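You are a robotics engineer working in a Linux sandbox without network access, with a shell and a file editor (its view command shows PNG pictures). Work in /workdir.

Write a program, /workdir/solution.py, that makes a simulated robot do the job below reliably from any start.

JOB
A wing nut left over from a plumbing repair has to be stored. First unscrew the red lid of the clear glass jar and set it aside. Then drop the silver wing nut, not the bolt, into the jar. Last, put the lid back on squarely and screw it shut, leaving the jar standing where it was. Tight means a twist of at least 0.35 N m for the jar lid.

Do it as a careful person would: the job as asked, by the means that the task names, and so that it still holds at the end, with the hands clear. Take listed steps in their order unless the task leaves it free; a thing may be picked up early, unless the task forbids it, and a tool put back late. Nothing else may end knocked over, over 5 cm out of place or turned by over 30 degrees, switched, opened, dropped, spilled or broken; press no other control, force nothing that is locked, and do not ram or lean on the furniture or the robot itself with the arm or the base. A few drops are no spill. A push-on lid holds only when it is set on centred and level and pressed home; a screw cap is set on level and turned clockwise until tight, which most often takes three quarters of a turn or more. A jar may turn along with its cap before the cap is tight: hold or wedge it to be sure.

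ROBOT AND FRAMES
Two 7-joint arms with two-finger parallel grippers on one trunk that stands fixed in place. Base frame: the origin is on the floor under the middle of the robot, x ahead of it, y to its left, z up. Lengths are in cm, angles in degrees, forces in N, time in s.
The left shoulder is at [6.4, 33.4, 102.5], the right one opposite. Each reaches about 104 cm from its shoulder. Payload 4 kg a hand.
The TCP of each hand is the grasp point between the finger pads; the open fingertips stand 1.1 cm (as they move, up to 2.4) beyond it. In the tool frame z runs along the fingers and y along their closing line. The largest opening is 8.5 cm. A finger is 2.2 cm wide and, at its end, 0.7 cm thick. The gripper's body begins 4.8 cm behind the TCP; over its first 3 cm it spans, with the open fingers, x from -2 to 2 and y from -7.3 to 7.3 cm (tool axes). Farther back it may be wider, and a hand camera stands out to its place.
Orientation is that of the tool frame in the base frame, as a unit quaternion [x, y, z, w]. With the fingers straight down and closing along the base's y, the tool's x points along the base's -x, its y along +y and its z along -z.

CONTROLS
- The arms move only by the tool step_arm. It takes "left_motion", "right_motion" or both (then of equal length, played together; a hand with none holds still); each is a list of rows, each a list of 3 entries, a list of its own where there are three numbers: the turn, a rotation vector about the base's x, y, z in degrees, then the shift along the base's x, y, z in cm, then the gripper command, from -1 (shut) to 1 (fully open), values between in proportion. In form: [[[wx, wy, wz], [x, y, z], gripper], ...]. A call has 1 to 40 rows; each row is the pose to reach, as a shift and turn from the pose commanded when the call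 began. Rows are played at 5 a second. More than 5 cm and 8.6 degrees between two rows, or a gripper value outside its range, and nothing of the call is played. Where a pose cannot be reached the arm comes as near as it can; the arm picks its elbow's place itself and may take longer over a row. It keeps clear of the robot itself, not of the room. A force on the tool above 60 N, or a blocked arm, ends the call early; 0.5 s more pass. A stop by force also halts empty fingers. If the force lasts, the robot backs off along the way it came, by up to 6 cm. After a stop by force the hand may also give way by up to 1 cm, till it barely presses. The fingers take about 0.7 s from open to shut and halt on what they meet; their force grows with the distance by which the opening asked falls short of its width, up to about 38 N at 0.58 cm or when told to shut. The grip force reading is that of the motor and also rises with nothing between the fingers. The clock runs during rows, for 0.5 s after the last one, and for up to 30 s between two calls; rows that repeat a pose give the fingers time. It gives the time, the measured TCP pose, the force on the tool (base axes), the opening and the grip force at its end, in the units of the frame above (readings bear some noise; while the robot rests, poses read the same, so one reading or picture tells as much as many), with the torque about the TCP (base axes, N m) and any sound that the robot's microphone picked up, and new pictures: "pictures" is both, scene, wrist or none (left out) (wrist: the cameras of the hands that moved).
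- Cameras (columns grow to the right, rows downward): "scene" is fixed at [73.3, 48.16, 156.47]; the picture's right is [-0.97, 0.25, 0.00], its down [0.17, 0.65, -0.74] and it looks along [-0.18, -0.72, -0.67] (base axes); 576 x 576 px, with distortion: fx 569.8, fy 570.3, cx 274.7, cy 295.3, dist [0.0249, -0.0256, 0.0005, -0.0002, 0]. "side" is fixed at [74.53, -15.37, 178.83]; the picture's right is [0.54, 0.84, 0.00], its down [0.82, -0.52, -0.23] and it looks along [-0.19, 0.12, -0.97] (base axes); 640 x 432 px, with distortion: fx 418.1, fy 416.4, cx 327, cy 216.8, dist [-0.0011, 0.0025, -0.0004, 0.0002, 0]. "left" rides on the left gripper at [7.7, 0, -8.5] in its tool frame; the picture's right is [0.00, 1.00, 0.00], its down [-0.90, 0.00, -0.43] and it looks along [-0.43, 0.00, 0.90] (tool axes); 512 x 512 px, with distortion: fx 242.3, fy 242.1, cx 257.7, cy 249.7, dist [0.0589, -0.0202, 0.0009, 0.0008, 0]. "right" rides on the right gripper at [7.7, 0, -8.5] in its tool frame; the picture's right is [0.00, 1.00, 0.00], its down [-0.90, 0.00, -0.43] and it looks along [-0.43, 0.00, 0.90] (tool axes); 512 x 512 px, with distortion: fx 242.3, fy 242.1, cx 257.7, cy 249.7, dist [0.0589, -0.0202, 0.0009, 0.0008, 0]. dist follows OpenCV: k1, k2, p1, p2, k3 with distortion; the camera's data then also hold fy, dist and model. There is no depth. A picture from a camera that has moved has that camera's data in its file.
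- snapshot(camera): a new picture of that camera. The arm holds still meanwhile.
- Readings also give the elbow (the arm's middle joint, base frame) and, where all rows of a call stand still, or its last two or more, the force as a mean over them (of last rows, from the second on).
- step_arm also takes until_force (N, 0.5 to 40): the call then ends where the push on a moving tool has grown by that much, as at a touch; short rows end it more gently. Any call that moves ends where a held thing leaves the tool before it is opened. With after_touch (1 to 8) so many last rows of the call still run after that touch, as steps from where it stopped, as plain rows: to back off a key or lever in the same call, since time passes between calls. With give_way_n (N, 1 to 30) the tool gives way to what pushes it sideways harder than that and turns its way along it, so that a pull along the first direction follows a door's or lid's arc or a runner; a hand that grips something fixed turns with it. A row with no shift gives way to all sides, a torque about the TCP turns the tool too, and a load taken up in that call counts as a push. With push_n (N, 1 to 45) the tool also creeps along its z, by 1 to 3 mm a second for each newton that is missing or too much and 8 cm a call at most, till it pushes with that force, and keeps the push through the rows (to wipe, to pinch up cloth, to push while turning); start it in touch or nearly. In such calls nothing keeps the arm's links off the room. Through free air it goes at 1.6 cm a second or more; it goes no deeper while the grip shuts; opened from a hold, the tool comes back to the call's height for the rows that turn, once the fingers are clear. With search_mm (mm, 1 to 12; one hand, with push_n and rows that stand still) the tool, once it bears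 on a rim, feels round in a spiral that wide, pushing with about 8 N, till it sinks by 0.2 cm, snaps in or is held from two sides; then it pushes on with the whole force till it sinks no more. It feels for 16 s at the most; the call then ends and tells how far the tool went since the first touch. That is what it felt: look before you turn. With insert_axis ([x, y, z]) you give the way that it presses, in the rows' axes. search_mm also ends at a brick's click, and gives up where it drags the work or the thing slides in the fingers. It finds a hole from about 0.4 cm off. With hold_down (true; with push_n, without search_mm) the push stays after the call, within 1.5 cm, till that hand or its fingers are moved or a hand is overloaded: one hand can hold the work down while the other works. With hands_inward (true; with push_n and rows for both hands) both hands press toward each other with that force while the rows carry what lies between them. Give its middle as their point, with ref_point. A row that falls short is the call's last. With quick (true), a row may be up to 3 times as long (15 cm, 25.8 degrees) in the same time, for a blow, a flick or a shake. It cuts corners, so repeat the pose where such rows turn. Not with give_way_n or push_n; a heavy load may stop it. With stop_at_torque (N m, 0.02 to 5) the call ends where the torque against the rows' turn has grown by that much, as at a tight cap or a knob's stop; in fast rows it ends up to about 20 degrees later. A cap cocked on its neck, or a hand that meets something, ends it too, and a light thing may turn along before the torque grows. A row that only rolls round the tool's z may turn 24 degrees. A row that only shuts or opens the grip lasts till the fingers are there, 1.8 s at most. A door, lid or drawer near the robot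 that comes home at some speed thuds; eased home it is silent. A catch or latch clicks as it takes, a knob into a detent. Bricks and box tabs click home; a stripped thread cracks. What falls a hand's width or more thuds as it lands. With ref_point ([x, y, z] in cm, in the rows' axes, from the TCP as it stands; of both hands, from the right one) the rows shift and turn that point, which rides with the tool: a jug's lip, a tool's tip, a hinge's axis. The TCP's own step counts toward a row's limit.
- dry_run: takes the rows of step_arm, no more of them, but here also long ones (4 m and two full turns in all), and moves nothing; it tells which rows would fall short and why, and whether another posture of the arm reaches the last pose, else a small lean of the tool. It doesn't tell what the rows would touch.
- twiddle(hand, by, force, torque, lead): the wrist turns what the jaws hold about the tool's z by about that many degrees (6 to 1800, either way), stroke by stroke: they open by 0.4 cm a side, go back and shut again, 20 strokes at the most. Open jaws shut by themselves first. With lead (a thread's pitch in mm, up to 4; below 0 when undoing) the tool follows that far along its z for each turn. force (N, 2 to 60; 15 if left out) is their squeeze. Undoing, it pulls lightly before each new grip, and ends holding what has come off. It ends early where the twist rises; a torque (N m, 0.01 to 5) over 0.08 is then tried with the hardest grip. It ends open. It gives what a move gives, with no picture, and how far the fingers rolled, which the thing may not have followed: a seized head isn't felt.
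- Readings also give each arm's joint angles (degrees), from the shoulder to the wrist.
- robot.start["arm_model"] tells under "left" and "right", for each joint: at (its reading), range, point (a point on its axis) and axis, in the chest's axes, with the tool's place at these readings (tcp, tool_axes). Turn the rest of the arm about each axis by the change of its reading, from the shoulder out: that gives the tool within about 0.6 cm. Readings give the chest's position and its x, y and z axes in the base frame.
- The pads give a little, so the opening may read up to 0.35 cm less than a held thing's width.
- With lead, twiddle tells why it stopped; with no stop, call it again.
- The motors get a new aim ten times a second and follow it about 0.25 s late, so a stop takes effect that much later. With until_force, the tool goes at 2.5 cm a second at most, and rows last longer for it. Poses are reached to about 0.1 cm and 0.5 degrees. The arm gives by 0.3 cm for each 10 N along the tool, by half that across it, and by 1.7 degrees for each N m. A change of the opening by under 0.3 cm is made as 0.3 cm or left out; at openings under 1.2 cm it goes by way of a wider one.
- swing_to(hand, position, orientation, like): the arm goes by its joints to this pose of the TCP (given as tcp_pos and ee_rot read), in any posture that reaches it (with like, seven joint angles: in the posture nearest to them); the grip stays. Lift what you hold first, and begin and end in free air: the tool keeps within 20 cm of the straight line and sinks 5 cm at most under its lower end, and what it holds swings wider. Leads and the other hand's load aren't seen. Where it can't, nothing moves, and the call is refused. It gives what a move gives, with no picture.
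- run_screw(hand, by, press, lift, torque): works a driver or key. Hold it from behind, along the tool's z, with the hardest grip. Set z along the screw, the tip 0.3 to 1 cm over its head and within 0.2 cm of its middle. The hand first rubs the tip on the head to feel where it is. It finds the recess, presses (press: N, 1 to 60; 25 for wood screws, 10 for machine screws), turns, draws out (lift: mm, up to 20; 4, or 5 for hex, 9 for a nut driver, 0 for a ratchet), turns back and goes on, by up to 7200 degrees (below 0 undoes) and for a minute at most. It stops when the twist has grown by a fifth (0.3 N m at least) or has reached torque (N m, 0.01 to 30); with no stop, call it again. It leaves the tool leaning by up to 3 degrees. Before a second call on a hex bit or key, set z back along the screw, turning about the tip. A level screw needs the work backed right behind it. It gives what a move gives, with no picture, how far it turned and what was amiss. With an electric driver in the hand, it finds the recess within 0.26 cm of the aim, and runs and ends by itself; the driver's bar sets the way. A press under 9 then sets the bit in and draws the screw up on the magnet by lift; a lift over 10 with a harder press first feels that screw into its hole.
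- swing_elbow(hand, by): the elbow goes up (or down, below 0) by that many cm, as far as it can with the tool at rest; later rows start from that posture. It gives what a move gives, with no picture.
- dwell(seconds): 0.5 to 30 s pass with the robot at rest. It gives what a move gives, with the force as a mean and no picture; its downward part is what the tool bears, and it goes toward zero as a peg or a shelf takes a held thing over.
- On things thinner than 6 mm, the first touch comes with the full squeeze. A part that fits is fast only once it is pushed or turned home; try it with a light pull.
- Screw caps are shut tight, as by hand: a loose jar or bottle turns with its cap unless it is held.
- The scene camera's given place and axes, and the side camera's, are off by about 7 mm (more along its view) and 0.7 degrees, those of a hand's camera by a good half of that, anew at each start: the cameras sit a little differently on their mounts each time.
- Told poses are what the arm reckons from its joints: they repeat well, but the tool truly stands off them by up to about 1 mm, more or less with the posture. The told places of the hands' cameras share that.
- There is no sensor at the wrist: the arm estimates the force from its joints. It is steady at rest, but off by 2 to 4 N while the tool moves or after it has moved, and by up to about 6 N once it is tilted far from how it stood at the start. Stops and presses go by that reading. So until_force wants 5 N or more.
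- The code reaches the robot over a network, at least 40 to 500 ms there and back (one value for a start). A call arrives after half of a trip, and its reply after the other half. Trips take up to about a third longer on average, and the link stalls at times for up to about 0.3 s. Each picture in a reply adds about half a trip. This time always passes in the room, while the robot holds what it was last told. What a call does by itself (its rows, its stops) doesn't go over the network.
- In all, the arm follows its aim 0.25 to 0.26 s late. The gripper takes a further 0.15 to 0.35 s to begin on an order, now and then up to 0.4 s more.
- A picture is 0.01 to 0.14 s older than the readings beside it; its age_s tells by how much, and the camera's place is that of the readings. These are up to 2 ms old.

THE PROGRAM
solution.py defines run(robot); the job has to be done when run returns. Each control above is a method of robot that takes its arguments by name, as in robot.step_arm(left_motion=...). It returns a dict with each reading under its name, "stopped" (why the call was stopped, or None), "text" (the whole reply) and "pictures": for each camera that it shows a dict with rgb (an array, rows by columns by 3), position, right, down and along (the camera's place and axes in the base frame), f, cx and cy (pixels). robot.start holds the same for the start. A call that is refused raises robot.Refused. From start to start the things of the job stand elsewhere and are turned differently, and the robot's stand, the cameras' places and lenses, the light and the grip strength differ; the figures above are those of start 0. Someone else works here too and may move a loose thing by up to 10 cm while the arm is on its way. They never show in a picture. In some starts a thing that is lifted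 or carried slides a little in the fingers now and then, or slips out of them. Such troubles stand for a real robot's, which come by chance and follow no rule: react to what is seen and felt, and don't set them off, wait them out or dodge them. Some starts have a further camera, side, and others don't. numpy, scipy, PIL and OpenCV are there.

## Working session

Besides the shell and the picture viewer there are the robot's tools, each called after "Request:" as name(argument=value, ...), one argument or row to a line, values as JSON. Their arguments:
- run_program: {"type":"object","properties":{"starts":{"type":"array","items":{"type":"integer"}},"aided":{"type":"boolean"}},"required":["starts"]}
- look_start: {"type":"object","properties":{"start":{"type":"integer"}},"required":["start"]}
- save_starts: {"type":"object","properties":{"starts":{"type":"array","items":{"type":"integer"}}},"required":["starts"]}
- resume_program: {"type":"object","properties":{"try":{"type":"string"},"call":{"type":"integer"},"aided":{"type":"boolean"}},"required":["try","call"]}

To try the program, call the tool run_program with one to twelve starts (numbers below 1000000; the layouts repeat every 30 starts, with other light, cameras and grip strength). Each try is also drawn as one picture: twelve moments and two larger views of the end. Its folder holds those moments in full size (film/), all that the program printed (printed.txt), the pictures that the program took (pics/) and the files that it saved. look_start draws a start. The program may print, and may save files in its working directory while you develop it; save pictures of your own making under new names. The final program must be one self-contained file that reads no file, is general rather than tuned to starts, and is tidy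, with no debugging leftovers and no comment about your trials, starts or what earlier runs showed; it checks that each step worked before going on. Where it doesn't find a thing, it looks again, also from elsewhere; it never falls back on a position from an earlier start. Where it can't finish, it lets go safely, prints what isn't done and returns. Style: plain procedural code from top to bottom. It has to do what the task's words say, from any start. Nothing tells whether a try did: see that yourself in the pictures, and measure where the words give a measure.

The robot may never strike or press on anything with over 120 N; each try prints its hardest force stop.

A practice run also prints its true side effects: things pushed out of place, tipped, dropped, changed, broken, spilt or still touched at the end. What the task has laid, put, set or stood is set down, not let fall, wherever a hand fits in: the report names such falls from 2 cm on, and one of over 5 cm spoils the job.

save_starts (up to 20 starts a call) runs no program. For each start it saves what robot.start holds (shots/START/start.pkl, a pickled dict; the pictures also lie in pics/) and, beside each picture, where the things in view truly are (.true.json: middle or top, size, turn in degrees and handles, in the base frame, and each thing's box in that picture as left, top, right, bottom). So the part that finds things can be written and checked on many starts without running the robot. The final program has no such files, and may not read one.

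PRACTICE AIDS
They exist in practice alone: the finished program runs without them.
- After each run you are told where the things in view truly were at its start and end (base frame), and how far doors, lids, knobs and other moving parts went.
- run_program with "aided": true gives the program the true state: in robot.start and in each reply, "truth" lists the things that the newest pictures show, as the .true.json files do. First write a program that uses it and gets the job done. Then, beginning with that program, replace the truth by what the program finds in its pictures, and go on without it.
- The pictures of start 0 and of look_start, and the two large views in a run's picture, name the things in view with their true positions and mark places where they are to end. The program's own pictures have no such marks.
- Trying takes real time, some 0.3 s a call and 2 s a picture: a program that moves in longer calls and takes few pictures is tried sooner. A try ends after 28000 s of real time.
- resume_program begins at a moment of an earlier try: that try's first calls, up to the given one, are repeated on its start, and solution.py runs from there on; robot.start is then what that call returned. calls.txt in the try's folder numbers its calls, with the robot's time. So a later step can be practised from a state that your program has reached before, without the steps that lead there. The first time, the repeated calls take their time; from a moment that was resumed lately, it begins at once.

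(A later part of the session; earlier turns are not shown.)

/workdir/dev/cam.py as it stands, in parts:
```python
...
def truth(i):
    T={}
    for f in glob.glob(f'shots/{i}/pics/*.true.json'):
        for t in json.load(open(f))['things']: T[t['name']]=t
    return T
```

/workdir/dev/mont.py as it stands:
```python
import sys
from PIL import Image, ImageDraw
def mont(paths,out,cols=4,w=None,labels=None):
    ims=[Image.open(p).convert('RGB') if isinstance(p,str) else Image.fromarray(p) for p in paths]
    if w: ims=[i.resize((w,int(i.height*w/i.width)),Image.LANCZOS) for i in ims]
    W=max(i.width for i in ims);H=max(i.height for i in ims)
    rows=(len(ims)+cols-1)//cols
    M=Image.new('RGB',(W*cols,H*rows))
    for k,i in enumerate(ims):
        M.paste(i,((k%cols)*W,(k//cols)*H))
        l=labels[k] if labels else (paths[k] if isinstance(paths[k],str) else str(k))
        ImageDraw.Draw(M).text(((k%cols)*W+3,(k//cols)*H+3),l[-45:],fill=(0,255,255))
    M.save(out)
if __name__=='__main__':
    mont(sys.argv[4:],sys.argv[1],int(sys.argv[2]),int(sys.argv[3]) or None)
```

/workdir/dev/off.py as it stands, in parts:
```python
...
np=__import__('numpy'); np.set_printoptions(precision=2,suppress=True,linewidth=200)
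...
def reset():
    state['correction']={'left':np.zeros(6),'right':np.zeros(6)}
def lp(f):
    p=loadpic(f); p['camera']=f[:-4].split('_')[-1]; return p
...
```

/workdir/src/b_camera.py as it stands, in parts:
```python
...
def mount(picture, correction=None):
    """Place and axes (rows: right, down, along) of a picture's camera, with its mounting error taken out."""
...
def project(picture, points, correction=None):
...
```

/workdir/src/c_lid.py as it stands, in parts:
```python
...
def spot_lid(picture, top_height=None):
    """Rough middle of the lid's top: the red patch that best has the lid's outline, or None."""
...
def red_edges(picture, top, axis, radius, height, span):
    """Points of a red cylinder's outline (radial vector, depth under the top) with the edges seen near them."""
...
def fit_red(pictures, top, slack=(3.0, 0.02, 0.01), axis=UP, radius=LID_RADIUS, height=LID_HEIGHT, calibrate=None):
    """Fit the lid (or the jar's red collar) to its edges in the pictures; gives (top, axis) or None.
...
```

```bash
cd /workdir; cat dev/lib.py dev/off.py dev/cam.py; cat solution.py | tail -60
```

```text
import numpy as np, cv2
from scipy.spatial.transform import Rotation as Rot
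def unit(v):
    v=np.asarray(v,float); return v/np.linalg.norm(v)
S={}
def upd(r):
    S['r']=r; return r
def pose(h):
    r=S['r']; return np.array(r[h+'_tcp_pos'],float), Rot.from_quat(r[h+'_ee_rot'])
def frame(az,tilt,roll=0):
    """tilt from vertical toward azimuth az; roll 0: camera on the far/top side"""
    a,t=np.radians([az,tilt])
    h=np.array([np.cos(a),np.sin(a),0]); up=np.array([0,0,1.])
    z=h*np.sin(t)-up*np.cos(t); x=h*np.cos(t)+up*np.sin(t)
    return Rot.from_matrix(np.column_stack([x,np.cross(z,x),z]))*Rot.from_euler('z',roll,degrees=True)
G={'left':1.,'right':1.}
def rows(h,p,R,g,step=3.,turn=8.):
    p0,R0=pose(h)
    d=np.asarray(p,float)-p0; w=(R*R0.inv()).as_rotvec(degrees=True)
    n=int(max(1,np.ceil(np.linalg.norm(d)/step),np.ceil(np.linalg.norm(w)/turn)))
    return [[list(map(float,w*k/n)),list(map(float,d*k/n)),g] for k in range(1,n+1)]
def move(robot,h,p=None,R=None,g=None,step=3.,turn=8.,**kw):
    p0,R0=pose(h)
    if g is not None: G[h]=g
    r=upd(robot.step_arm(**{h+'_motion':rows(h,p0 if p is None else p,R0 if R is None else R,G[h],step,turn)},**kw))
    brief(h)
    return r
def brief(h,tag=''):
    r=S['r']
    print(tag,h,'t',r['time_s'],r[h+'_tcp_pos'],np.round(pose(h)[1].as_matrix()[:,2],3),'F',r[h+'_ft_force'],'T',r[h+'_torque'],'op',r[h+'_opening'],r[h+'_gripper_force'],'J',r[h+'_joint angles'],'stop',r['stopped'])
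from scipy.optimize import least_squares
def fk(robot,h,q):
    m=robot.start['arm_model'][h] if 'arm_model' in robot.start else MODEL[h]
    R=Rot.identity(); t=np.zeros(3); pts=[]
    for a,p,d in zip(m['axis'],m['point'],np.radians(np.array(q)-m['at'])):
        p=np.array(p); pts.append(R.apply(p)+t)
        r=Rot.from_rotvec(unit(a)*d); t=t+R.apply(p-r.apply(p)); R=R*r
    c=np.array(S['r']['chest position'])
    return R.apply(m['tcp'])+t+c, R*Rot.from_matrix(np.array(m['tool_axes']).T), np.array(pts)+c
def ik(robot,h,p,R,q0):
    q0=np.array(q0,float)
    def res(q):
        a,b,_=fk(robot,h,q)
        return np.r_[a-p,(b*R.inv()).as_rotvec(degrees=True)*.5,.02*q[2],.001*(q-q0)]
    s=least_squares(res,q0); return s.x
def swing(robot,h,p,R,q0):
    q=ik(robot,h,p,R,q0); print('ik',np.round(q))
    r=upd(robot.swing_to(hand=h,position=list(map(float,p)),orientation=list(map(float,R.as_quat())),like=list(map(float,q))))
    brief(h,'swing'); return r
def grip(robot,h,g,n=2,**kw):
    G[h]=g
    r=upd(robot.step_arm(**{h+'_motion':[[[0,0,0],[0,0,0],g]]*n},**kw)); brief(h,'grip'); return r
def thing(name):
    for t in S['r'].get('truth',[]):
        if t['name']==name: return t
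def tr():
    print('   truth',[(t['name'],t.get('centre'),t.get('yaw'),t.get('tilt')) for t in S['r']['truth'] if 'centre' in t])
import sys; sys.path.insert(0,'/workdir/dev')
from cam import loadpic, truth; from mont import mont
import glob,json,pickle,time
np=__import__('numpy'); np.set_printoptions(precision=2,suppress=True,linewidth=200)
src=''.join(open(f).read() for f in sorted(glob.glob('/workdir/src/*.py')))
exec(compile(src,'sol','exec'))
def reset():
    state['correction']={'left':np.zeros(6),'right':np.zeros(6)}
def lp(f):
    p=loadpic(f); p['camera']=f[:-4].split('_')[-1]; return p
reset()
import numpy as np, cv2, json, pickle, glob
from PIL import Image
def loadpic(path):
    p=json.load(open(path[:-4]+'.json'))
    for k in ('position','right','down','along','dist'): p[k]=np.array(p[k],float)
    p['rgb']=np.array(Image.open(path).convert('RGB')); return p
def project(p,P):
    d=np.asarray(P,float)-p['position']
    z=d@p['along']; zz=np.maximum(z,1e-3); x=(d@p['right'])/zz; y=(d@p['down'])/zz
    k1,k2,p1,p2,k3=p['dist']; r2=np.minimum(x*x+y*y,3)
    g=1+k1*r2+k2*r2**2+k3*r2**3
    u=x*g+2*p1*x*y+p2*(r2+2*x*x); v=y*g+p1*(r2+2*y*y)+2*p2*x*y
    return np.stack([p['cx']+p['f']*u,p['cy']+p['fy']*v],-1)
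def ortho(p,z,x0,x1,y0,y1,res):
    X,Y=np.meshgrid(np.arange(x1,x0,-res),np.arange(y1,y0,-res),indexing='ij')
    uv=project(p,np.stack([X,Y,np.full_like(X,z)],-1)).astype(np.float32)
    return cv2.remap(p['rgb'],uv[...,0],uv[...,1],cv2.INTER_LINEAR)
def truth(i):
    T={}
    for f in glob.glob(f'shots/{i}/pics/*.true.json'):
        for t in json.load(open(f))['things']: T[t['name']]=t
    return T
    v=np.asarray(v,float); return v/np.linalg.norm(v)
S={}
def upd(r):
    S['r']=r; return r
def pose(h):
    r=S['r']; return np.array(r[h+'_tcp_pos'],float), Rot.from_quat(r[h+'_ee_rot'])
def frame(az,tilt,roll=0):
    """tilt from vertical toward azimuth az; roll 0: camera on the far/top side"""
    a,t=np.radians([az,tilt])
    h=np.array([np.cos(a),np.sin(a),0]); up=np.array([0,0,1.])
    z=h*np.sin(t)-up*np.cos(t); x=h*np.cos(t)+up*np.sin(t)
    return Rot.from_matrix(np.column_stack([x,np.cross(z,x),z]))*Rot.from_euler('z',roll,degrees=True)
G={'left':1.,'right':1.}
def rows(h,p,R,g,step=3.,turn=8.):
    p0,R0=pose(h)
    d=np.asarray(p,float)-p0; w=(R*R0.inv()).as_rotvec(degrees=True)
    n=int(max(1,np.ceil(np.linalg.norm(d)/step),np.ceil(np.linalg.norm(w)/turn)))
    return [[list(map(float,w*k/n)),list(map(float,d*k/n)),g] for k in range(1,n+1)]
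def move(robot,h,p=None,R=None,g=None,step=3.,turn=8.,**kw):
    p0,R0=pose(h)
    if g is not None: G[h]=g
    r=upd(robot.step_arm(**{h+'_motion':rows(h,p0 if p is None else p,R0 if R is None else R,G[h],step,turn)},**kw))
    brief(h)
    return r
def brief(h,tag=''):
    r=S['r']
    print(tag,h,'t',r['time_s'],r[h+'_tcp_pos'],np.round(pose(h)[1].as_matrix()[:,2],3),'F',r[h+'_ft_force'],'T',r[h+'_torque'],'op',r[h+'_opening'],r[h+'_gripper_force'],'J',r[h+'_joint angles'],'stop',r['stopped'])
from scipy.optimize import least_squares
def fk(robot,h,q):
    m=robot.start['arm_model'][h] if 'arm_model' in robot.start else MODEL[h]
    R=Rot.identity(); t=np.zeros(3); pts=[]
    for a,p,d in zip(m['axis'],m['point'],np.radians(np.array(q)-m['at'])):
        p=np.array(p); pts.append(R.apply(p)+t)
        r=Rot.from_rotvec(unit(a)*d); t=t+R.apply(p-r.apply(p)); R=R*r
    c=np.array(S['r']['chest position'])
    return R.apply(m['tcp'])+t+c, R*Rot.from_matrix(np.array(m['tool_axes']).T), np.array(pts)+c
def ik(robot,h,p,R,q0):
    q0=np.array(q0,float)
    def res(q):
        a,b,_=fk(robot,h,q)
        return np.r_[a-p,(b*R.inv()).as_rotvec(degrees=True)*.5,.02*q[2],.001*(q-q0)]
    s=least_squares(res,q0); return s.x
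def swing(robot,h,p,R,q0):
    q=ik(robot,h,p,R,q0); print('ik',np.round(q))
    r=upd(robot.swing_to(hand=h,position=list(map(float,p)),orientation=list(map(float,R.as_quat())),like=list(map(float,q))))
    brief(h,'swing'); return r
def grip(robot,h,g,n=2,**kw):
    G[h]=g
    r=upd(robot.step_arm(**{h+'_motion':[[[0,0,0],[0,0,0],g]]*n},**kw)); brief(h,'grip'); return r
def thing(name):
    for t in S['r'].get('truth',[]):
        if t['name']==name: return t
def tr():
    print('   truth',[(t['name'],t.get('centre'),t.get('yaw'),t.get('tilt')) for t in S['r']['truth'] if 'centre' in t])
def run(robot):
    upd(robot.start)
    swing(robot,'left',[54,8,114],frame(-10,22),[20,20,0,60,0,80,-30])
    robot.snapshot(camera='left')
    move(robot,'left',[60,10,108],frame(0,15),pictures='wrist')
    move(robot,'left',[62,-6,106],frame(-20,25),pictures='wrist')
```

```bash
cd /workdir; python3 dev/mont.py dev/m.png 4 400 runs/010_start{0,1,2,3}/pics/003_left.png runs/010_start{0,1,2,3}/pics/004_left.png runs/010_start{0,1,2,3}/pics/005_left.png; ls runs/007_start0 runs/010_start0 runs/010_start0/pics; cat shots/0/pics/*scene.true.json | head -80
```

```text
runs/007_start0:
calls.txt
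film
film.png
pics
printed.txt
solution.py

runs/010_start0:
calls.txt
film
film.png
pics
printed.txt
solution.py

runs/010_start0/pics:
000_left.json
000_left.png
000_right.json
000_right.png
000_scene.json
000_scene.png
000_side.json
000_side.png
003_left.json
003_left.png
004_left.json
004_left.png
005_left.json
005_left.png
{"time_s": 0.0, "things": [{"name": "glass jar", "centre": [85.2, -13.6, 84.9], "size": [7.2, 7.2, 9.8], "yaw": 163.0, "tilt": 0, "foot_top_z": [80.0, 89.8], "box": [76, 374, 130, 429]}, {"name": "wing nut", "centre": [69.1, -12.9, 81.0], "size": [3.8, 1.2, 1.9], "yaw": 167.0, "tilt": 0, "foot_top_z": [80.0, 81.9], "box": [195, 387, 217, 398]}, {"name": "parts jar", "top": [85.2, -13.6, 80.4], "size": [4.9, 4.9], "yaw": 163.0}]}
```

View /workdir/dev/m.png

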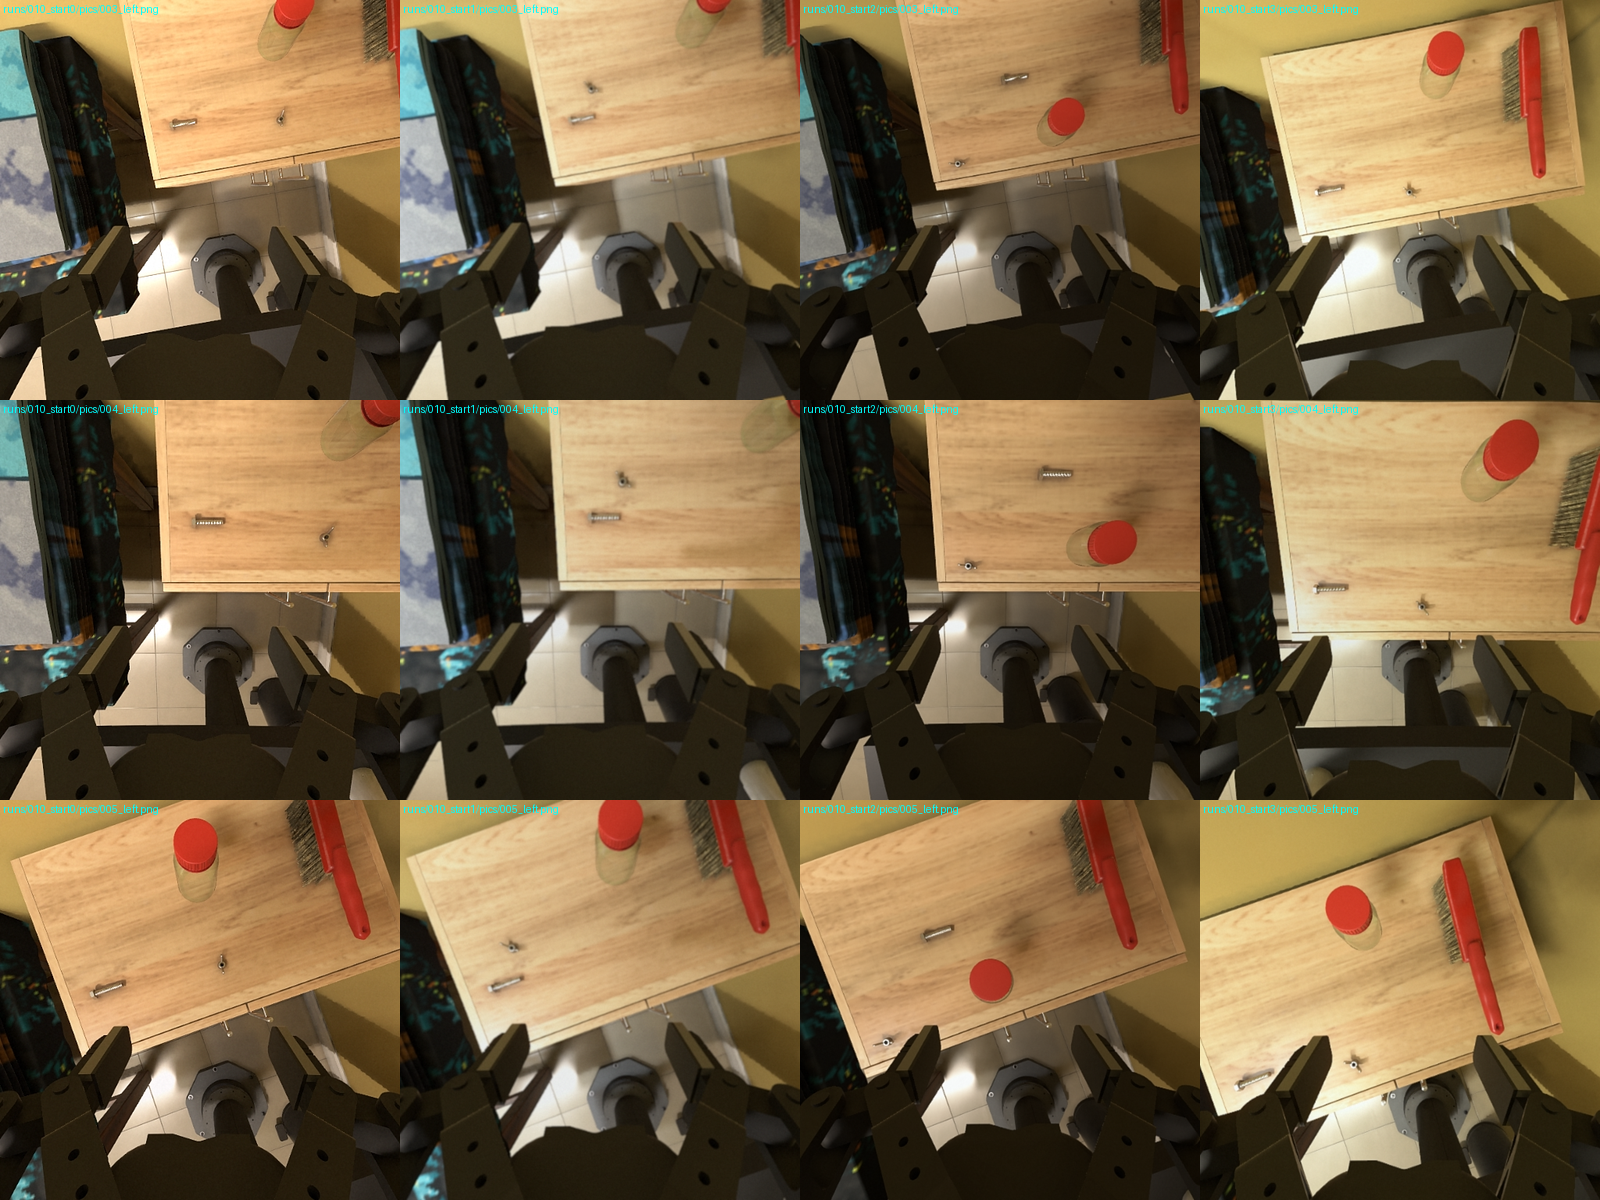

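View /workdir/start0/pics/000_scene.png

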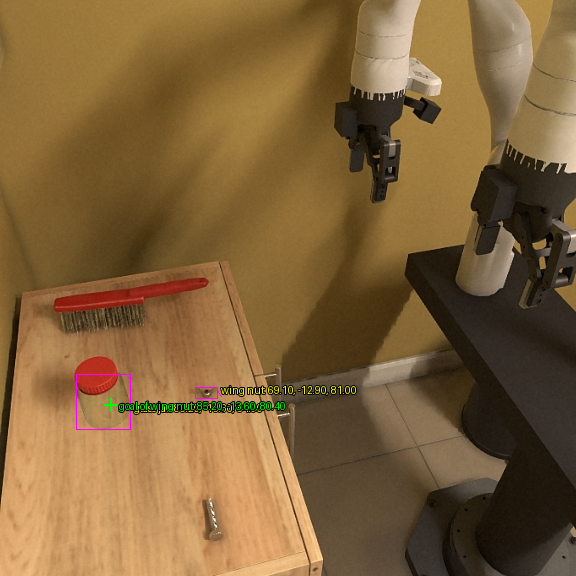

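```bash
cd /workdir; cat > dev/t3.py <<'E'
exec(open('/workdir/dev/off.py').read())
for i in range(20):
    T=truth(i)
    print(i,{k:(v.get('centre'),v.get('yaw')) for k,v in T.items() if 'centre' in v})
s=pickle.load(open('shots/0/start.pkl','rb'))
print(s.keys()); print(json.dumps(s['arm_model']))
for i in (1,5,9):
    s=pickle.load(open(f'shots/{i}/start.pkl','rb')); print(s['left_tcp_pos'],s['right_tcp_pos'],s['left_joint angles'],s['right_joint angles'],s['chest position'])
E
python3 dev/t3.py; cat runs/009_start0/solution.py | tail -50; tail -20 runs/009_start0/printed.txt | cut -c1-260
```

```text
0 {'glass jar': ([85.2, -13.6, 84.9], 163.0), 'wing nut': ([69.1, -12.9, 81.0], 167.0)}
1 {'glass jar': ([86.1, -18.0, 84.9], 78.0), 'wing nut': ([78.4, 5.5, 81.0], -133.0)}
2 {'glass jar': ([67.5, -6.2, 84.9], 1.0), 'wing nut': ([63.9, 16.5, 81.0], -101.0), 'jar lid': ([67.5, -6.2, 89.4], 1.0)}
3 {'glass jar': ([79.0, -3.9, 84.9], -143.0), 'wing nut': ([56.1, 6.0, 81.0], 41.0), 'bolt': ([59.7, 24.0, 80.9], -90.0)}
4 {'glass jar': ([61.2, -17.4, 84.9], 57.0), 'wing nut': ([63.0, -9.7, 81.0], -157.0), 'jar lid': ([61.2, -17.4, 89.4], 57.0)}
5 {'glass jar': ([85.5, -13.9, 84.9], -118.0), 'wing nut': ([67.4, 6.9, 81.0], -115.0)}
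6 {'glass jar': ([68.7, 6.1, 84.9], 170.0), 'wing nut': ([83.0, 20.9, 81.0], -116.0), 'jar lid': ([68.7, 6.1, 89.4], 170.0), 'hand brush': ([73.7, -25.0, 83.9], -5.0)}
7 {'glass jar': ([72.8, 2.4, 84.9], 139.0), 'wing nut': ([77.7, 12.4, 81.0], -156.0), 'jar lid': ([72.8, 2.4, 89.4], 139.0)}
8 {'glass jar': ([71.9, -15.7, 84.9], -130.0), 'wing nut': ([74.6, -6.0, 81.0], 49.0)}
9 {'glass jar': ([78.8, -12.6, 84.9], 2.0), 'wing nut': ([86.5, 0.4, 81.0], 162.0)}
10 {'glass jar': ([69.6, -13.9, 84.9], 51.0), 'wing nut': ([87.0, 0.5, 81.0], -14.0)}
11 {'glass jar': ([92.2, -20.1, 84.9], -97.0), 'wing nut': ([72.6, 5.2, 81.0], 38.0)}
12 {'glass jar': ([57.3, -5.2, 84.9], 85.0), 'wing nut': ([70.7, 10.1, 81.0], -75.0), 'jar lid': ([57.3, -5.2, 89.4], 85.0), 'hand brush': ([58.7, -20.0, 83.9], -5.0)}
13 {'glass jar': ([96.2, -13.3, 84.9], -47.0), 'wing nut': ([67.8, 13.9, 81.0], -124.0)}
14 {'glass jar': ([95.6, -15.0, 84.9], -69.0), 'wing nut': ([70.9, 12.6, 81.0], 88.0)}
15 {'glass jar': ([74.8, 1.8, 84.9], -89.0), 'wing nut': ([58.4, 14.9, 81.0], -129.0), 'jar lid': ([74.8, 1.8, 89.4], -89.0)}
16 {'glass jar': ([84.2, -5.9, 84.9], 50.0), 'wing nut': ([74.9, 6.5, 81.0], -49.0)}
17 {'glass jar': ([63.9, -24.4, 84.9], -84.0), 'wing nut': ([71.3, -5.4, 81.0], 48.0), 'jar lid': ([63.9, -24.4, 89.4], -84.0), 'bolt': ([80.0, 5.1, 80.9], -90.0)}
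18 {'glass jar': ([81.0, -16.4, 84.9], -111.0), 'wing nut': ([89.2, 12.0, 81.0], -70.0)}
19 {'glass jar': ([91.2, -3.2, 84.9], 140.0), 'wing nut': ([66.9, 12.8, 81.0], -53.0)}
dict_keys(['stopped', 'text', 'time_s', 'left_tcp_pos', 'left_ee_rot', 'left_ft_force', 'left_torque', 'left_opening', 'left_gripper_force', 'left_joint angles', 'left_elbow', 'right_tcp_pos', 'right_ee_rot', 'right_ft_force', 'right_torque', 'right_opening', 'right_gripper_force', 'right_joint angles', 'right_elbow', 'chest position', 'chest axes', 'pictures', 'arm_model'])
{"left": {"at": [44.31, 11.3, 7.39, 71.01, -1.44, 97.73, 142.71], "range": [[-175.0, 175.0], [-126.0, 126.0], [-175.0, 175.0], [2.0, 145.0], [-175.0, 175.0], [-117.0, 117.0], [-175.0, 175.0]], "point": [[6.0, 33.0, -12.84], [6.38, 33.38, 0.0], [9.77, 30.96, 20.63], [12.33, 27.58, 41.25], [28.39, 14.57, 44.05], [36.73, 8.2, 45.49], [36.74, 8.18, 28.74]], "axis": [[0.0, 0.0, -1.0], [0.6985, 0.7156, 0.0], [0.1402, -0.1368, 0.9806], [0.6024, 0.7978, 0.0252], [0.7886, -0.5998, 0.1355], [0.6053, 0.796, 0.0003], [0.0009, -0.0003, -1.0]], "slides": [false, false, false, false, false, false, false], "tcp": [36.75, 8.18, 14.54], "tool_axes": [[-1.0, -0.0006, -0.0009], [-0.0006, 1.0, -0.0003], [0.0009, -0.0003, -1.0]]}, "right": {"at": [-38.43, 19.69, -77.43, 85.93, 19.12, 89.61, 141.71], "range": [[-175.0, 175.0], [-126.0, 126.0], [-175.0, 175.0], [2.0, 145.0], [-175.0, 175.0], [-117.0, 117.0], [-175.0, 175.0]], "point": [[6.0, -33.0, -12.84], [5.67, -33.42, 0.0], [10.82, -38.33, 19.81], [16.0, -42.26, 39.83], [31.97, -28.85, 39.9], [40.26, -22.26, 39.84], [40.25, -22.22, 23.09]], "axis": [[0.0, 0.0, 1.0], [0.6216, 0.7834, 0.0], [-0.264, 0.2094, -0.9415], [-0.5846, 0.7417, 0.3289], [-0.784, -0.6208, 0.0064], [-0.6208, 0.784, 0.0014], [0.0005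, -0.0014, 1.0]], "slides": [false, false, false, false, false, false, false], "tcp": [40.24, -22.2, 8.89], "tool_axes": [[-1.0, -0.0014, 0.0005], [-0.0014, 1.0, 0.0014], [-0.0005, 0.0014, -1.0]]}}
[35.55, 12.34, 116.44] [36.89, -27.46, 119.11] [27.4, 6.8, -8.7, 77.6, 1.0, 95.6, 144.1] [116.0, -23.6, 71.3, 80.9, 23.2, 105.7, 140.4] [0.01, -0.01, 102.48]
[36.19, 10.34, 116.54] [33.08, -17.86, 119.81] [35.2, 8.9, -1.8, 74.8, 0.3, 96.3, 143.0] [32.4, 0.2, 3.5, 78.4, -0.1, 101.4, 151.1] [0.0, -0.01, 102.49]
[36.22, 10.07, 115.73] [40.95, -21.1, 114.53] [24.1, 9.7, -16.1, 75.7, 2.7, 94.8, 140.3] [-25.0, 13.6, -57.0, 79.0, 11.3, 93.2, 149.1] [0.0, -0.0, 102.49]
    brief(h)
    return r
def brief(h,tag=''):
    r=S['r']
    print(tag,h,'t',r['time_s'],r[h+'_tcp_pos'],np.round(pose(h)[1].as_matrix()[:,2],3),'F',r[h+'_ft_force'],'T',r[h+'_torque'],'op',r[h+'_opening'],r[h+'_gripper_force'],'J',r[h+'_joint angles'],'stop',r['stopped'])
from scipy.optimize import least_squares
def fk(robot,h,q):
    m=robot.start['arm_model'][h] if 'arm_model' in robot.start else MODEL[h]
    R=Rot.identity(); t=np.zeros(3); pts=[]
    for a,p,d in zip(m['axis'],m['point'],np.radians(np.array(q)-m['at'])):
        p=np.array(p); pts.append(R.apply(p)+t)
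        r=Rot.from_rotvec(unit(a)*d); t=t+R.apply(p-r.apply(p)); R=R*r
    c=np.array(S['r']['chest position'])
    return R.apply(m['tcp'])+t+c, R*Rot.from_matrix(np.array(m['tool_axes']).T), np.array(pts)+c
def ik(robot,h,p,R,q0):
    q0=np.array(q0,float)
    def res(q):
        a,b,_=fk(robot,h,q)
        return np.r_[a-p,(b*R.inv()).as_rotvec(degrees=True)*.5,.02*q[2],.001*(q-q0)]
    s=least_squares(res,q0); return s.x
def swing(robot,h,p,R,q0):
    q=ik(robot,h,p,R,q0); print('ik',np.round(q))
    r=upd(robot.swing_to(hand=h,position=list(map(float,p)),orientation=list(map(float,R.as_quat())),like=list(map(float,q))))
    brief(h,'swing'); return r
def grip(robot,h,g,n=2,**kw):
    G[h]=g
    r=upd(robot.step_arm(**{h+'_motion':[[[0,0,0],[0,0,0],g]]*n},**kw)); brief(h,'grip'); return r
def thing(name):
    for t in S['r'].get('truth',[]):
        if t['name']==name: return t
def tr():
    print('   truth',[(t['name'],t.get('centre'),t.get('yaw'),t.get('tilt')) for t in S['r']['truth'] if 'centre' in t])
def rel(robot,w,d,n,**kw):
    r=upd(robot.step_arm(left_motion=[[[0,0,w*k/n],[0,0,d*k/n],G['left']] for k in range(1,n+1)],**kw))
    print('rel',w,d,r['time_s'],r['left_tcp_pos'],'yaw',round(np.degrees(np.arctan2(*pose('left')[1].apply([1,0,0])[1::-1])),1),'F',r['left_ft_force'],r['right_ft_force'],'T',r['left_torque'],r['right_torque'],r['left_opening'],[l for l in r['text'].split('\n') if not l.startswith(('left','right','chest','time'))])
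    return r
def lid(cam='right'):
    upd({**S['r'],'truth':ROB[0].snapshot(camera=cam)['truth']})
    t=thing('jar lid'); j=thing('glass jar'); print('     lid',t['centre'],t['yaw'],t['tilt'],t['foot_top_z'],'jar',j['centre'],j['yaw'],j['tilt'])
ROB=[]
def run(robot):
    ROB.append(robot)
    upd(robot.start); G['right']=-1; G['left']=-1
    grip(robot,'left',-1,1)
    for k in range(7): rel(robot,2.5,0,2)
    lid()
    for k in range(22):
        rel(robot,-3,0,2)
        if k%6==5: lid()
    lid()
     lid [66.2, 2.0, 89.5] -128.0 1 [88.6, 90.3] jar [66.1, 2.1, 84.9] 176.0 1
rel -3 0 223.5 [66.17, 2.02, 89.85] yaw 30.9 F [0.5, -1.2, -0.5] [-0.2, -0.2, -2.2] T [-0.12, 0.22, 0.68] [-0.49, -0.17, 0.05] 6.08 []
rel -3 0 224.7 [66.17, 2.02, 89.85] yaw 27.7 F [0.9, -2.0, 0.7] [-0.4, -0.4, -1.9] T [0.14, 0.25, 0.74] [-0.49, -0.17, 0.03] 6.08 []
rel -3 0 225.8 [66.19, 1.99, 89.85] yaw 25.7 F [0.7, -3.3, 0.6] [0.4, 0.2, -1.5] T [-0.06, 0.32, 1.36] [-0.18, -0.08, -0.6] 6.08 []
rel -3 0 226.9 [66.24, 2.1, 89.83] yaw 21.9 F [2.2, -2.7, -0.2] [-0.9, 0.1, -2.2] T [0.03, 0.3, 1.02] [-0.24, -0.33, -0.39] 6.04 []
rel -3 0 228.1 [66.2, 2.06, 89.84] yaw 19.2 F [2.4, -3.7, 0.8] [-1.2, 0.2, -2.2] T [0.24, 0.36, 1.21] [-0.36, -0.18, -0.47] 6.0 []
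rel -3 0 229.3 [66.16, 1.95, 89.85] yaw 16.6 F [0.7, -3.1, 1.5] [-0.6, 0.0, -2.1] T [-0.09, 0.39, 1.15] [-0.63, -0.24, -0.53] 6.0 []
     lid [66.0, 1.9, 89.4] -138.0 1 [88.6, 90.2] jar [66.0, 2.0, 84.9] 172.0 1
rel -3 0 230.8 [66.22, 2.06, 89.84] yaw 12.9 F [1.5, -1.5, 1.6] [-2.2, 0.7, -3.5] T [0.14, 0.21, 0.94] [-0.41, -0.11, -0.63] 6.0 []
rel -3 0 231.9 [66.2, 1.99, 89.87] yaw 9.1 F [1.0, -2.6, 2.7] [-1.4, -0.7, -4.0] T [0.16, 0.2, 0.57] [-0.45, -0.22, 0.0] 6.0 []
rel -3 0 233.0 [66.16, 2.0, 89.87] yaw 6.4 F [0.8, -1.7, 2.8] [-0.9, -0.6, -2.8] T [0.12, 0.32, 0.51] [-0.55, -0.19, 0.17] 6.0 []
rel -3 0 234.3 [66.18, 1.94, 89.87] yaw 3.7 F [1.7, -1.4, 3.9] [-0.2, -1.6, -2.1] T [-0.12, 0.44, 0.86] [-0.58, -0.04, -0.23] 6.0 []
rel -3 0 235.4 [66.15, 1.96, 89.88] yaw 1.7 F [1.4, -1.9, 2.4] [0.8, -2.5, -0.6] T [-0.06, 0.4, 1.44] [-0.62, -0.13, -0.68] 6.0 []
rel -3 0 236.5 [66.15, 1.97, 89.88] yaw -0.6 F [1.1, -2.5, 3.2] [-0.2, -2.0, 0.0] T [0.01, 0.29, 1.65] [-0.75, -0.22, -0.86] 6.0 []
     lid [65.9, 2.0, 89.5] -153.0 2 [88.6, 90.3] jar [66.0, 2.0, 85.0] 157.0 2
rel -3 0 238.0 [66.15, 1.9, 89.89] yaw -3.8 F [2.4, -3.3, 1.2] [0.7, -0.6, 1.0] T [0.14, 0.5, 1.91] [-0.85, -0.03, -0.97] 6.04 []
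rel -3 0 239.1 [66.17, 1.89, 89.88] yaw -6.5 F [5.1, -4.6, 1.6] [0.0, 0.6, 1.3] T [0.18, 0.53, 1.89] [-0.9, -0.21, -1.09] 6.08 []
rel -3 0 240.2 [66.24, 1.92, 89.88] yaw -10.3 F [4.5, -3.7, 2.0] [-1.3, 0.4, 0.9] T [0.1, 0.27, 1.58] [-0.58, -0.28, -0.65] 6.12 []
rel -3 0 241.5 [66.17, 1.94, 89.86] yaw -13.1 F [2.5, -3.5, 1.4] [-1.2, 0.2, 1.6] T [0.26, 0.18, 1.5] [-0.78, -0.09, -0.75] 6.12 []
     lid [65.6, 2.0, 89.5] -154.0 2 [88.6, 90.4] jar [65.8, 2.1, 85.0] 156.0 2
```

```bash
cd /workdir; cat dev/t2.py; sed -n '/^def run/,$p' runs/004_start0/solution.py; ls runs/004_start0/pics | grep png | tr '\n' ' '; cut -c1-230 runs/004_start0/printed.txt | head -30
```

```text
exec(open('dev/off.py').read())
for i in range(12):
    T=truth(i); j=np.array(T['glass jar']['centre'])+[0,0,5.2]
    ps=[lp(f) for f in sorted(glob.glob(f'runs/010_start{i}/pics/*.png'))]
    s=[spot_lid(p) for p in ps]
    print(i,[None if a is None else list(map(float,(a-j).round(1))) for a in s])
    for p in ps[4:]:
        a=spot_lid(p)
        if a is not None:
            r=fit_red([p],a,(3,3,.01)); print('     ',None if r is None else r[0]-j,state['fit'][1],end='')
    print()
reset()
fs=sorted(glob.glob('runs/004_start0/pics/*_right.png'))[1:]
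j=np.array([85.2,-13.6,90.1])
for f in fs:
    p=lp(f); a=spot_lid(p,90.1); r=fit_red([p],j+.4,(3,3,.01)); print(f,a if a is None else a-j,r and r[0]-j,state['fit'])
t=time.time()
r=fit_red([lp(f) for f in fs[:4]],j+.4,(3,3,.01),calibrate='right'); print(r[0]-j,state['fit'],time.time()-t)
for f in fs:
    p=lp(f); r=fit_red([p],j+.4,(3,3,3)); print(f,r and (r[0]-j,r[1]),state['fit'])
fs=sorted(glob.glob('runs/005_start0/pics/*_left.png'))
j=np.array([66.15,2.0,90.1])
r=fit_red([lp(f) for f in fs[:3]],j+[.4,.4,0],calibrate='left'); print(r[0]-j,state['fit'])
for f in fs:
    p=lp(f); r=fit_red([p],j+.4,(3,3,3)); print(f,r and (r[0]-j,r[1]),state['fit'])
for f in ('083_left','084_right','079_right','078_left'):
  for rad,z in ((2.95,88.4),(2.9,88.4),(3.0,88.4)):
    r=fit_red([lp(f'runs/007_start0/pics/{f}.png')],np.array([66.1,2.1,z+.15]),(3,3,.01),radius=rad,height=0); print(f,rad,r and r[0],state['fit'])
def run(robot):
    upd(robot.start)
    jar=np.array(thing('glass jar')['centre']); jar[2]=85
    swing(robot,'left',[64,8,110],frame(0,10,0),[20,40,0,40,0,90,-30])
    robot.snapshot(camera='left')
    move(robot,'left',[50,20,112],frame(0,70,0),pictures='wrist')
    move(robot,'left',[48,25,106],frame(0,0,0))
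    az=10; R=frame(az,78); z=R.apply([0,0,1])
    swing(robot,'right',jar-14*z+[0,0,8],R,[0,30,0,100,0,-40,0])
    for roll in (-45,45,0):
        move(robot,'right',None,frame(az,78,roll),pictures='wrist')
    move(robot,'right',jar-8*z,R,pictures='wrist')
    move(robot,'right',jar,R,until_force=10,pictures='wrist')
    grip(robot,'right',-1,pictures='both'); tr()
    move(robot,'right',jar+[0,0,1],R,step=.5)
    R=frame(25,78)
    move(robot,'right',[66,2,86],R,step=1.5,pictures='both'); tr()
    move(robot,'right',[66,2,84.8],R,step=.3,until_force=6,pictures='both'); tr()
    for a in (-25,75,25):
        move(robot,'left',[66,2,97],frame(a,0),pictures='wrist')
    tr()
    c=np.array(thing('jar lid')['centre'])
    move(robot,'left',[c[0],c[1],90.3],frame(-20,0),g=.8,step=1.5,pictures='both')
    print(S['r']['text'])
    for a in (90,120,-30):
        print(a,robot.dry_run(left_motion=rows('left',pose('left')[0],frame(a-20,0),.8))['text'])
    r=upd(robot.twiddle(hand='left',by=-90,force=40,lead=-3)); print(r['text'])
    r=grip(robot,'left',G['left'],pictures='both'); tr()
000_left.png 000_right.png 000_scene.png 000_side.png 003_left.png 004_left.png 009_right.png 010_right.png 012_right.png 013_right.png 014_right.png 016_right.png 016_scene.png 018_right.png 018_scene.png ik [ 25.  41.  -0.  38.   4.  92. -25.]
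swing left t 9.2 [64.0, 8.05, 109.99] [ 0.175  0.002 -0.985] F [1.7, -0.8, 0.1] T [0.04, 0.47, 0.11] op 8.52 0.0 J [25.5, 40.5, 0.8, 38.5, 3.8, 91.9, -24.5] stop None
 left t 13.0 [49.96, 19.99, 111.95] [ 0.939 -0.003 -0.344] F [1.2, -0.3, -1.1] T [-0.09, 0.07, -0.13] op 8.52 0.1 J [40.8, -3.8, 0.0, 137.9, 112.3, 41.3, -135.0] stop None
 left t 17.4 [48.07, 25.0, 106.07] [ 0.004  0.002 -1.   ] F [-0.1, -1.6, 0.5] T [0.25, 0.06, 0.19] op 8.52 0.2 J [33.0, 17.3, 30.9, 85.2, -8.8, 79.9, -1.5] stop None
ik [ 18.  44.  -0. 120.  -9. -63.   2.]
swing right t 25.9 [71.71, -15.96, 95.91] [ 0.961  0.171 -0.215] F [-0.9, -1.0, -1.3] T [-0.57, -0.06, 0.4] op 8.52 0.0 J [17.7, 44.0, -0.2, 120.1, -8.7, -61.9, 2.7] stop None
 right t 27.9 [71.7, -15.99, 95.87] [ 0.964  0.174 -0.203] F [-0.3, 0.0, -2.3] T [-0.48, -0.1, 0.31] op 8.52 0.0 J [29.0, 45.0, 15.7, 120.8, -5.6, -61.8, 35.1] stop None
 right t 31.1 [71.75, -16.0, 95.93] [ 0.964  0.167 -0.205] F [0.0, -2.8, -0.4] T [-0.46, 0.09, 0.74] op 8.52 0.1 J [6.6, 46.0, -16.1, 119.7, -11.3, -64.8, -30.3] stop None
 right t 33.2 [71.68, -15.99, 95.88] [ 0.962  0.17  -0.213] F [-0.3, -0.8, -0.1] T [-0.64, 0.22, 0.45] op 8.52 0.1 J [17.9, 44.0, 0.0, 120.2, -8.8, -62.1, 2.5] stop None
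 right t 34.8 [77.56, -14.93, 86.72] [ 0.964  0.168 -0.206] F [1.2, -0.5, -1.6] T [-0.5, -0.04, 0.47] op 8.52 0.0 J [17.3, 59.8, 0.5, 106.8, -7.7, -64.8, 1.4] stop None
 right t 38.8 [85.18, -13.64, 85.0] [ 0.963  0.169 -0.208] F [0.4, -1.7, -1.4] T [-0.44, 0.04, 0.65] op 8.52 0.1 J [16.6, 65.3, 1.1, 90.0, -7.3, -53.4, 2.1] stop None
grip right t 41.0 [85.14, -13.59, 85.0] [ 0.964  0.167 -0.208] F [0.2, -1.3, -1.2] T [-0.49, 0.04, 0.63] op 7.12 37.7 J [16.7, 65.3, 1.2, 90.1, -7.4, -53.4, 2.2] stop None
   truth [('glass jar', [85.2, -13.6, 84.9], 162.0, 0), ('wing nut', [69.1, -12.9, 81.0], 167.0, 0), ('jar lid', [85.2, -13.7, 89.4], 162.0, 0), ('hand brush', [78.7, -35.0, 83.9], -5.0, 0), ('bolt', [71.8, 9.0, 80.9], -90.0, 0)]
 right t 42.6 [85.25, -13.62, 85.98] [ 0.963  0.169 -0.208] F [2.6, -2.8, -1.7] T [-0.52, 0.14, 0.74] op 7.12 36.9 J [16.6, 64.2, 1.2, 90.3, -7.3, -52.5, 2.3] stop None
 right t 46.9 [65.92, 2.0, 85.94] [ 0.885  0.416 -0.208] F [1.1, -1.4, -3.3] T [-0.38, -0.17, 0.52] op 7.12 37.1 J [30.5, 60.0, -4.8, 114.7, -8.7, -73.2, 4.8] stop None
Traceback (most recent call last):
  File "solution.py", line 74, in run
    move(robot,'right',[66,2,86],R,step=1.5,pictures='both'); tr()
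                                                              ~~^^
  File "solution.py", line 57, in tr
    print('   truth',[(t['name'],t.get('centre'),t['yaw'],t.get('tilt')) for t in S['r']['truth'] if 'centre' in t])
                                                 ~^^^^^^^
KeyError: 'yaw'
```

```bash
cd /workdir; cat > dev/t3.py <<'E'
exec(open('dev/off.py').read())
fs=sorted(glob.glob('runs/004_start0/pics/*_right.png'))[1:]
j=np.array([85.2,-13.6,90.1])
for f in fs[:5]:
    p=lp(f); r=fit_red([p],j+.4,(3,3,.01)); print(f,p.get('age_s'),r and r[0]-j, r and mount(p)[1]@(r[0]-j),state['fit'])
for n in (3,4):
    reset()
    r=fit_red([lp(f) for f in fs[:n]],j+.4,(3,3,.01),calibrate='right'); print(r[0]-j,state['fit'])
    for f in fs[:5]:
        p=lp(f); r=fit_red([p],j+.4,(3,3,.01)); print('   ',r and r[0]-j,state['fit'])
reset()
r=fit_red([lp(f) for f in fs[:4]],j,(.01,.01,.01),calibrate='right'); print(r[0]-j,state['fit'])
ims=[]
for f in fs[:4]:
    p=lp(f); e=red_edges(p,j,UP,LID_RADIUS,LID_HEIGHT,.2); c=project(p,j)
    K=4; x0,y0=int(c[0])-70,int(c[1])-60
    im=cv2.resize(p['rgb'][max(y0,0):y0+140,x0:x0+140],None,fx=K,fy=K,interpolation=cv2.INTER_CUBIC); y0=max(y0,0)
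    for q in e[2]: cv2.circle(im,(int((q[0]-x0+.5)*K),int((q[1]-y0+.5)*K)),2,(0,0,255),-1)
    for q in project(p,rim(j,LID_RADIUS)): cv2.circle(im,(int((q[0]-x0+.5)*K),int((q[1]-y0+.5)*K)),1,(0,255,0),-1)
    ims.append(cv2.resize(im,(560,560)) if im.shape[0]!=560 else im)
cv2.imwrite('dev/m.png',np.vstack([np.hstack(ims[:2]),np.hstack(ims[2:])])[...,::-1])
E
python3 dev/t3.py
```

```text
runs/004_start0/pics/009_right.png 0.039 [ 0.78  0.25 -0.68] [-0.43 -0.14  0.96] (array([ 0.38, -0.15, -1.08,  0.  , -0.  ,  0.  ]), [(39, 39)])
runs/004_start0/pics/010_right.png 0.021 [ 0.71  0.64 -0.3 ] [-0.27  0.04  0.96] (array([ 0.31,  0.24, -0.7 ,  0.  , -0.  ,  0.  ]), [(39, 39)])
runs/004_start0/pics/012_right.png 0.047 [ 0.77  0.56 -0.59] [-0.42 -0.06  1.03] (array([ 0.37,  0.16, -0.99,  0.  , -0.  , -0.  ]), [(39, 39)])
runs/004_start0/pics/013_right.png 0.045 [ 0.61  0.49 -0.39] [-0.38 -0.11  0.78] (array([ 0.21,  0.09, -0.79,  0.  , -0.  ,  0.02]), [(41, 41)])
runs/004_start0/pics/014_right.png 0.047 [ 0.47  0.46 -0.36] [-0.37 -0.04  0.65] (array([ 0.07,  0.06, -0.76,  0.  , -0.  ,  0.05]), [(45, 46)])
[ 0.82  0.3  -0.3 ] (array([ 0.42, -0.1 , -0.7 ,  0.  , -0.  , -0.01,  0.21, -0.24, -0.09, -0.02, -0.09, -0.01]), [(39, 39), (39, 39), (39, 39)])
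    [ 0.89  0.28 -0.34] (array([ 0.49, -0.12, -0.74,  0.  , -0.  ,  0.  ]), [(39, 39)])
    [ 0.79  0.27 -0.29] (array([ 0.39, -0.13, -0.69,  0.  , -0.  ,  0.  ]), [(39, 39)])
    [ 0.9   0.33 -0.33] (array([ 0.5 , -0.07, -0.73,  0.  , -0.  , -0.  ]), [(39, 39)])
    [ 0.73  0.28 -0.13] (array([ 0.33, -0.12, -0.53,  0.  , -0.  ,  0.02]), [(41, 41)])
    [ 0.58  0.25 -0.11] (array([ 0.18, -0.15, -0.51, -0.  , -0.  ,  0.05]), [(45, 46)])
[ 0.63  0.26 -0.2 ] (array([ 0.23, -0.14, -0.6 ,  0.  , -0.  , -0.3 ,  0.2 , -0.07, -0.01, -0.27, -0.1 ,  0.  ]), [(39, 39), (39, 39), (39, 39), (41, 41)])
    [ 0.96  0.22 -0.42] (array([ 0.56, -0.18, -0.82,  0.  , -0.  ,  0.  ]), [(39, 39)])
    [ 0.83  0.35 -0.36] (array([ 0.43, -0.05, -0.76,  0.  , -0.  ,  0.  ]), [(39, 39)])
    [ 0.96  0.34 -0.44] (array([ 0.56, -0.06, -0.84,  0.  , -0.  , -0.  ]), [(39, 39)])
    [ 0.76  0.28 -0.26] (array([ 0.36, -0.12, -0.66,  0.  , -0.  ,  0.03]), [(41, 41)])
    [ 0.58  0.26 -0.27] (array([ 0.18, -0.14, -0.67, -0.  , -0.  ,  0.06]), [(45, 46)])
[-0.    0.01 -0.  ] (array([-0.  ,  0.01, -0.  ,  0.  , -0.  , -0.55,  0.47,  0.05, -0.53,  0.03,  0.25,  0.81]), [(39, 39), (39, 39), (39, 39), (41, 41)])
```

View /workdir/dev/m.png

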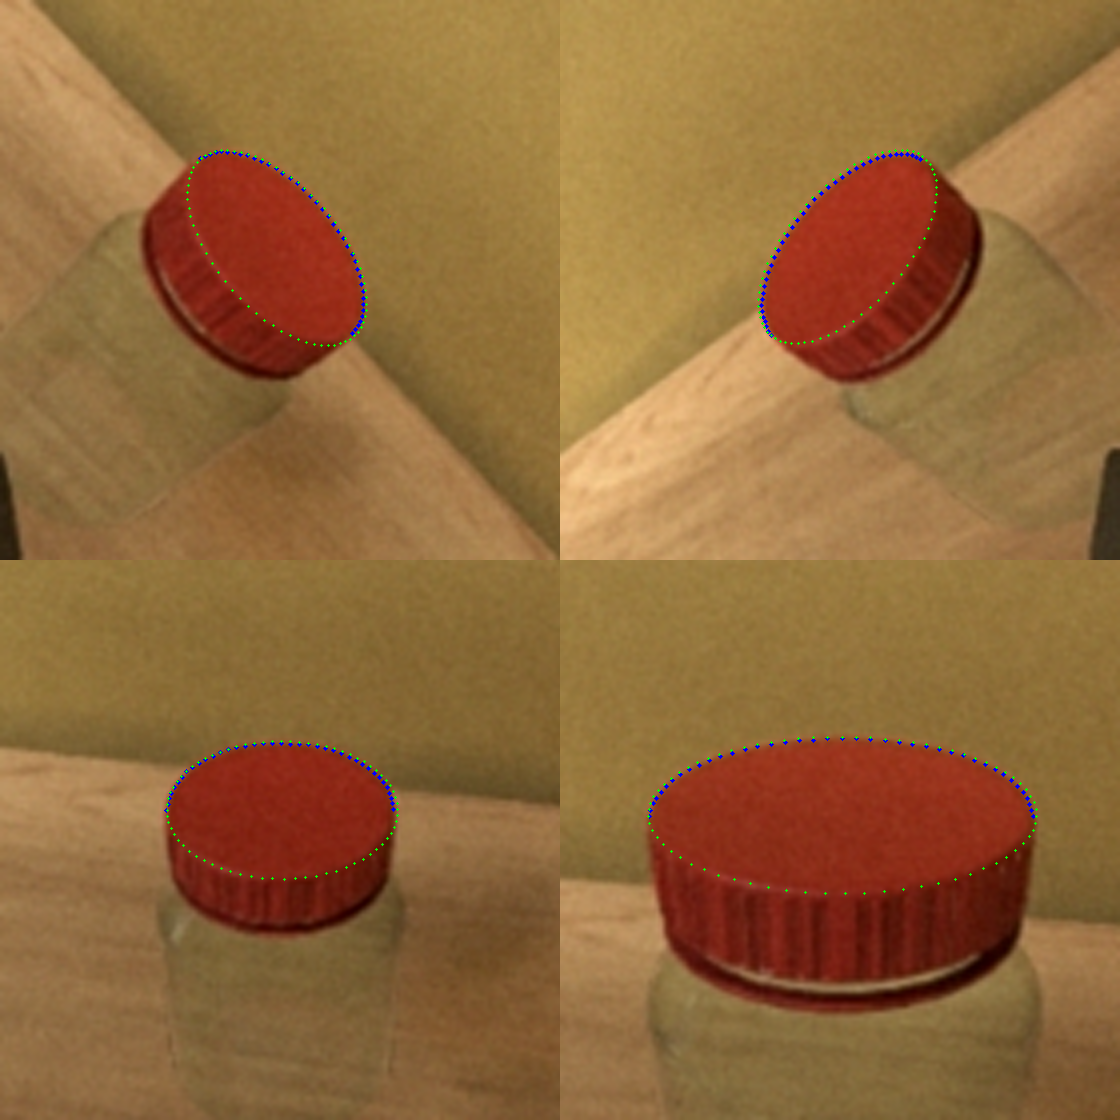

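```bash
cd /workdir; cat > dev/t3.py <<'E'
exec(open('dev/off.py').read())
D=[]
for i in range(12):
    T=truth(i); j=np.array(T['glass jar']['centre'])+[0,0,5.2]
    out=[]
    for f in sorted(glob.glob(f'runs/010_start{i}/pics/00[345]_left.png')):
        p=lp(f); a=spot_lid(p)
        if a is None: continue
        r=fit_red([p],a,(3,3,.01))
        if r is None: continue
        v=j-mount(p)[0]; d=np.linalg.norm(v); e=(r[0]-j)@v/d
        out.append((round(d),round(float(-v[2]/d),2),round(float(e),2),round(float(r[0][2]-j[2]),2))); D.append((d,-v[2]/d,e))
    print(i,out)
D=np.array(D)
for m in (D[:,1]>.8,D[:,1]<=.8):
    print(m.sum(),D[m].mean(0),D[m].std(0))
E
python3 dev/t3.py
```

```text
0 [(34, 0.79, 0.31, -0.18)]
1 []
2 [(38, 0.9, 0.28, -0.28), (33, 0.86, 0.21, -0.27), (27, 1.0, 0.64, -0.65)]
3 [(42, 0.82, -1.09, 0.87), (34, 0.82, -1.17, 1.14), (30, 0.88, -0.94, 0.76)]
4 [(43, 0.81, -0.04, -0.04), (29, 0.93, 0.58, -0.54)]
5 [(34, 0.78, 0.12, -0.26)]
6 [(36, 0.95, -0.05, 0.12), (29, 0.98, -0.37, 0.36), (30, 0.89, -0.05, 0.26)]
7 [(38, 0.91, -0.34, 0.22), (30, 0.93, -0.36, 0.31), (30, 0.91, 0.49, -0.48)]
8 [(44, 0.79, 0.37, -0.36), (29, 0.93, -0.0, -0.06)]
9 [(45, 0.77, 0.48, -0.44), (31, 0.88, -0.09, 0.02)]
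10 [(42, 0.82, -0.92, 0.78), (28, 0.96, -0.2, 0.2)]
11 []
18 [33.28  0.9  -0.19] [5.17 0.05 0.54]
4 [39.34  0.78  0.32] [5.1  0.01 0.13]
```

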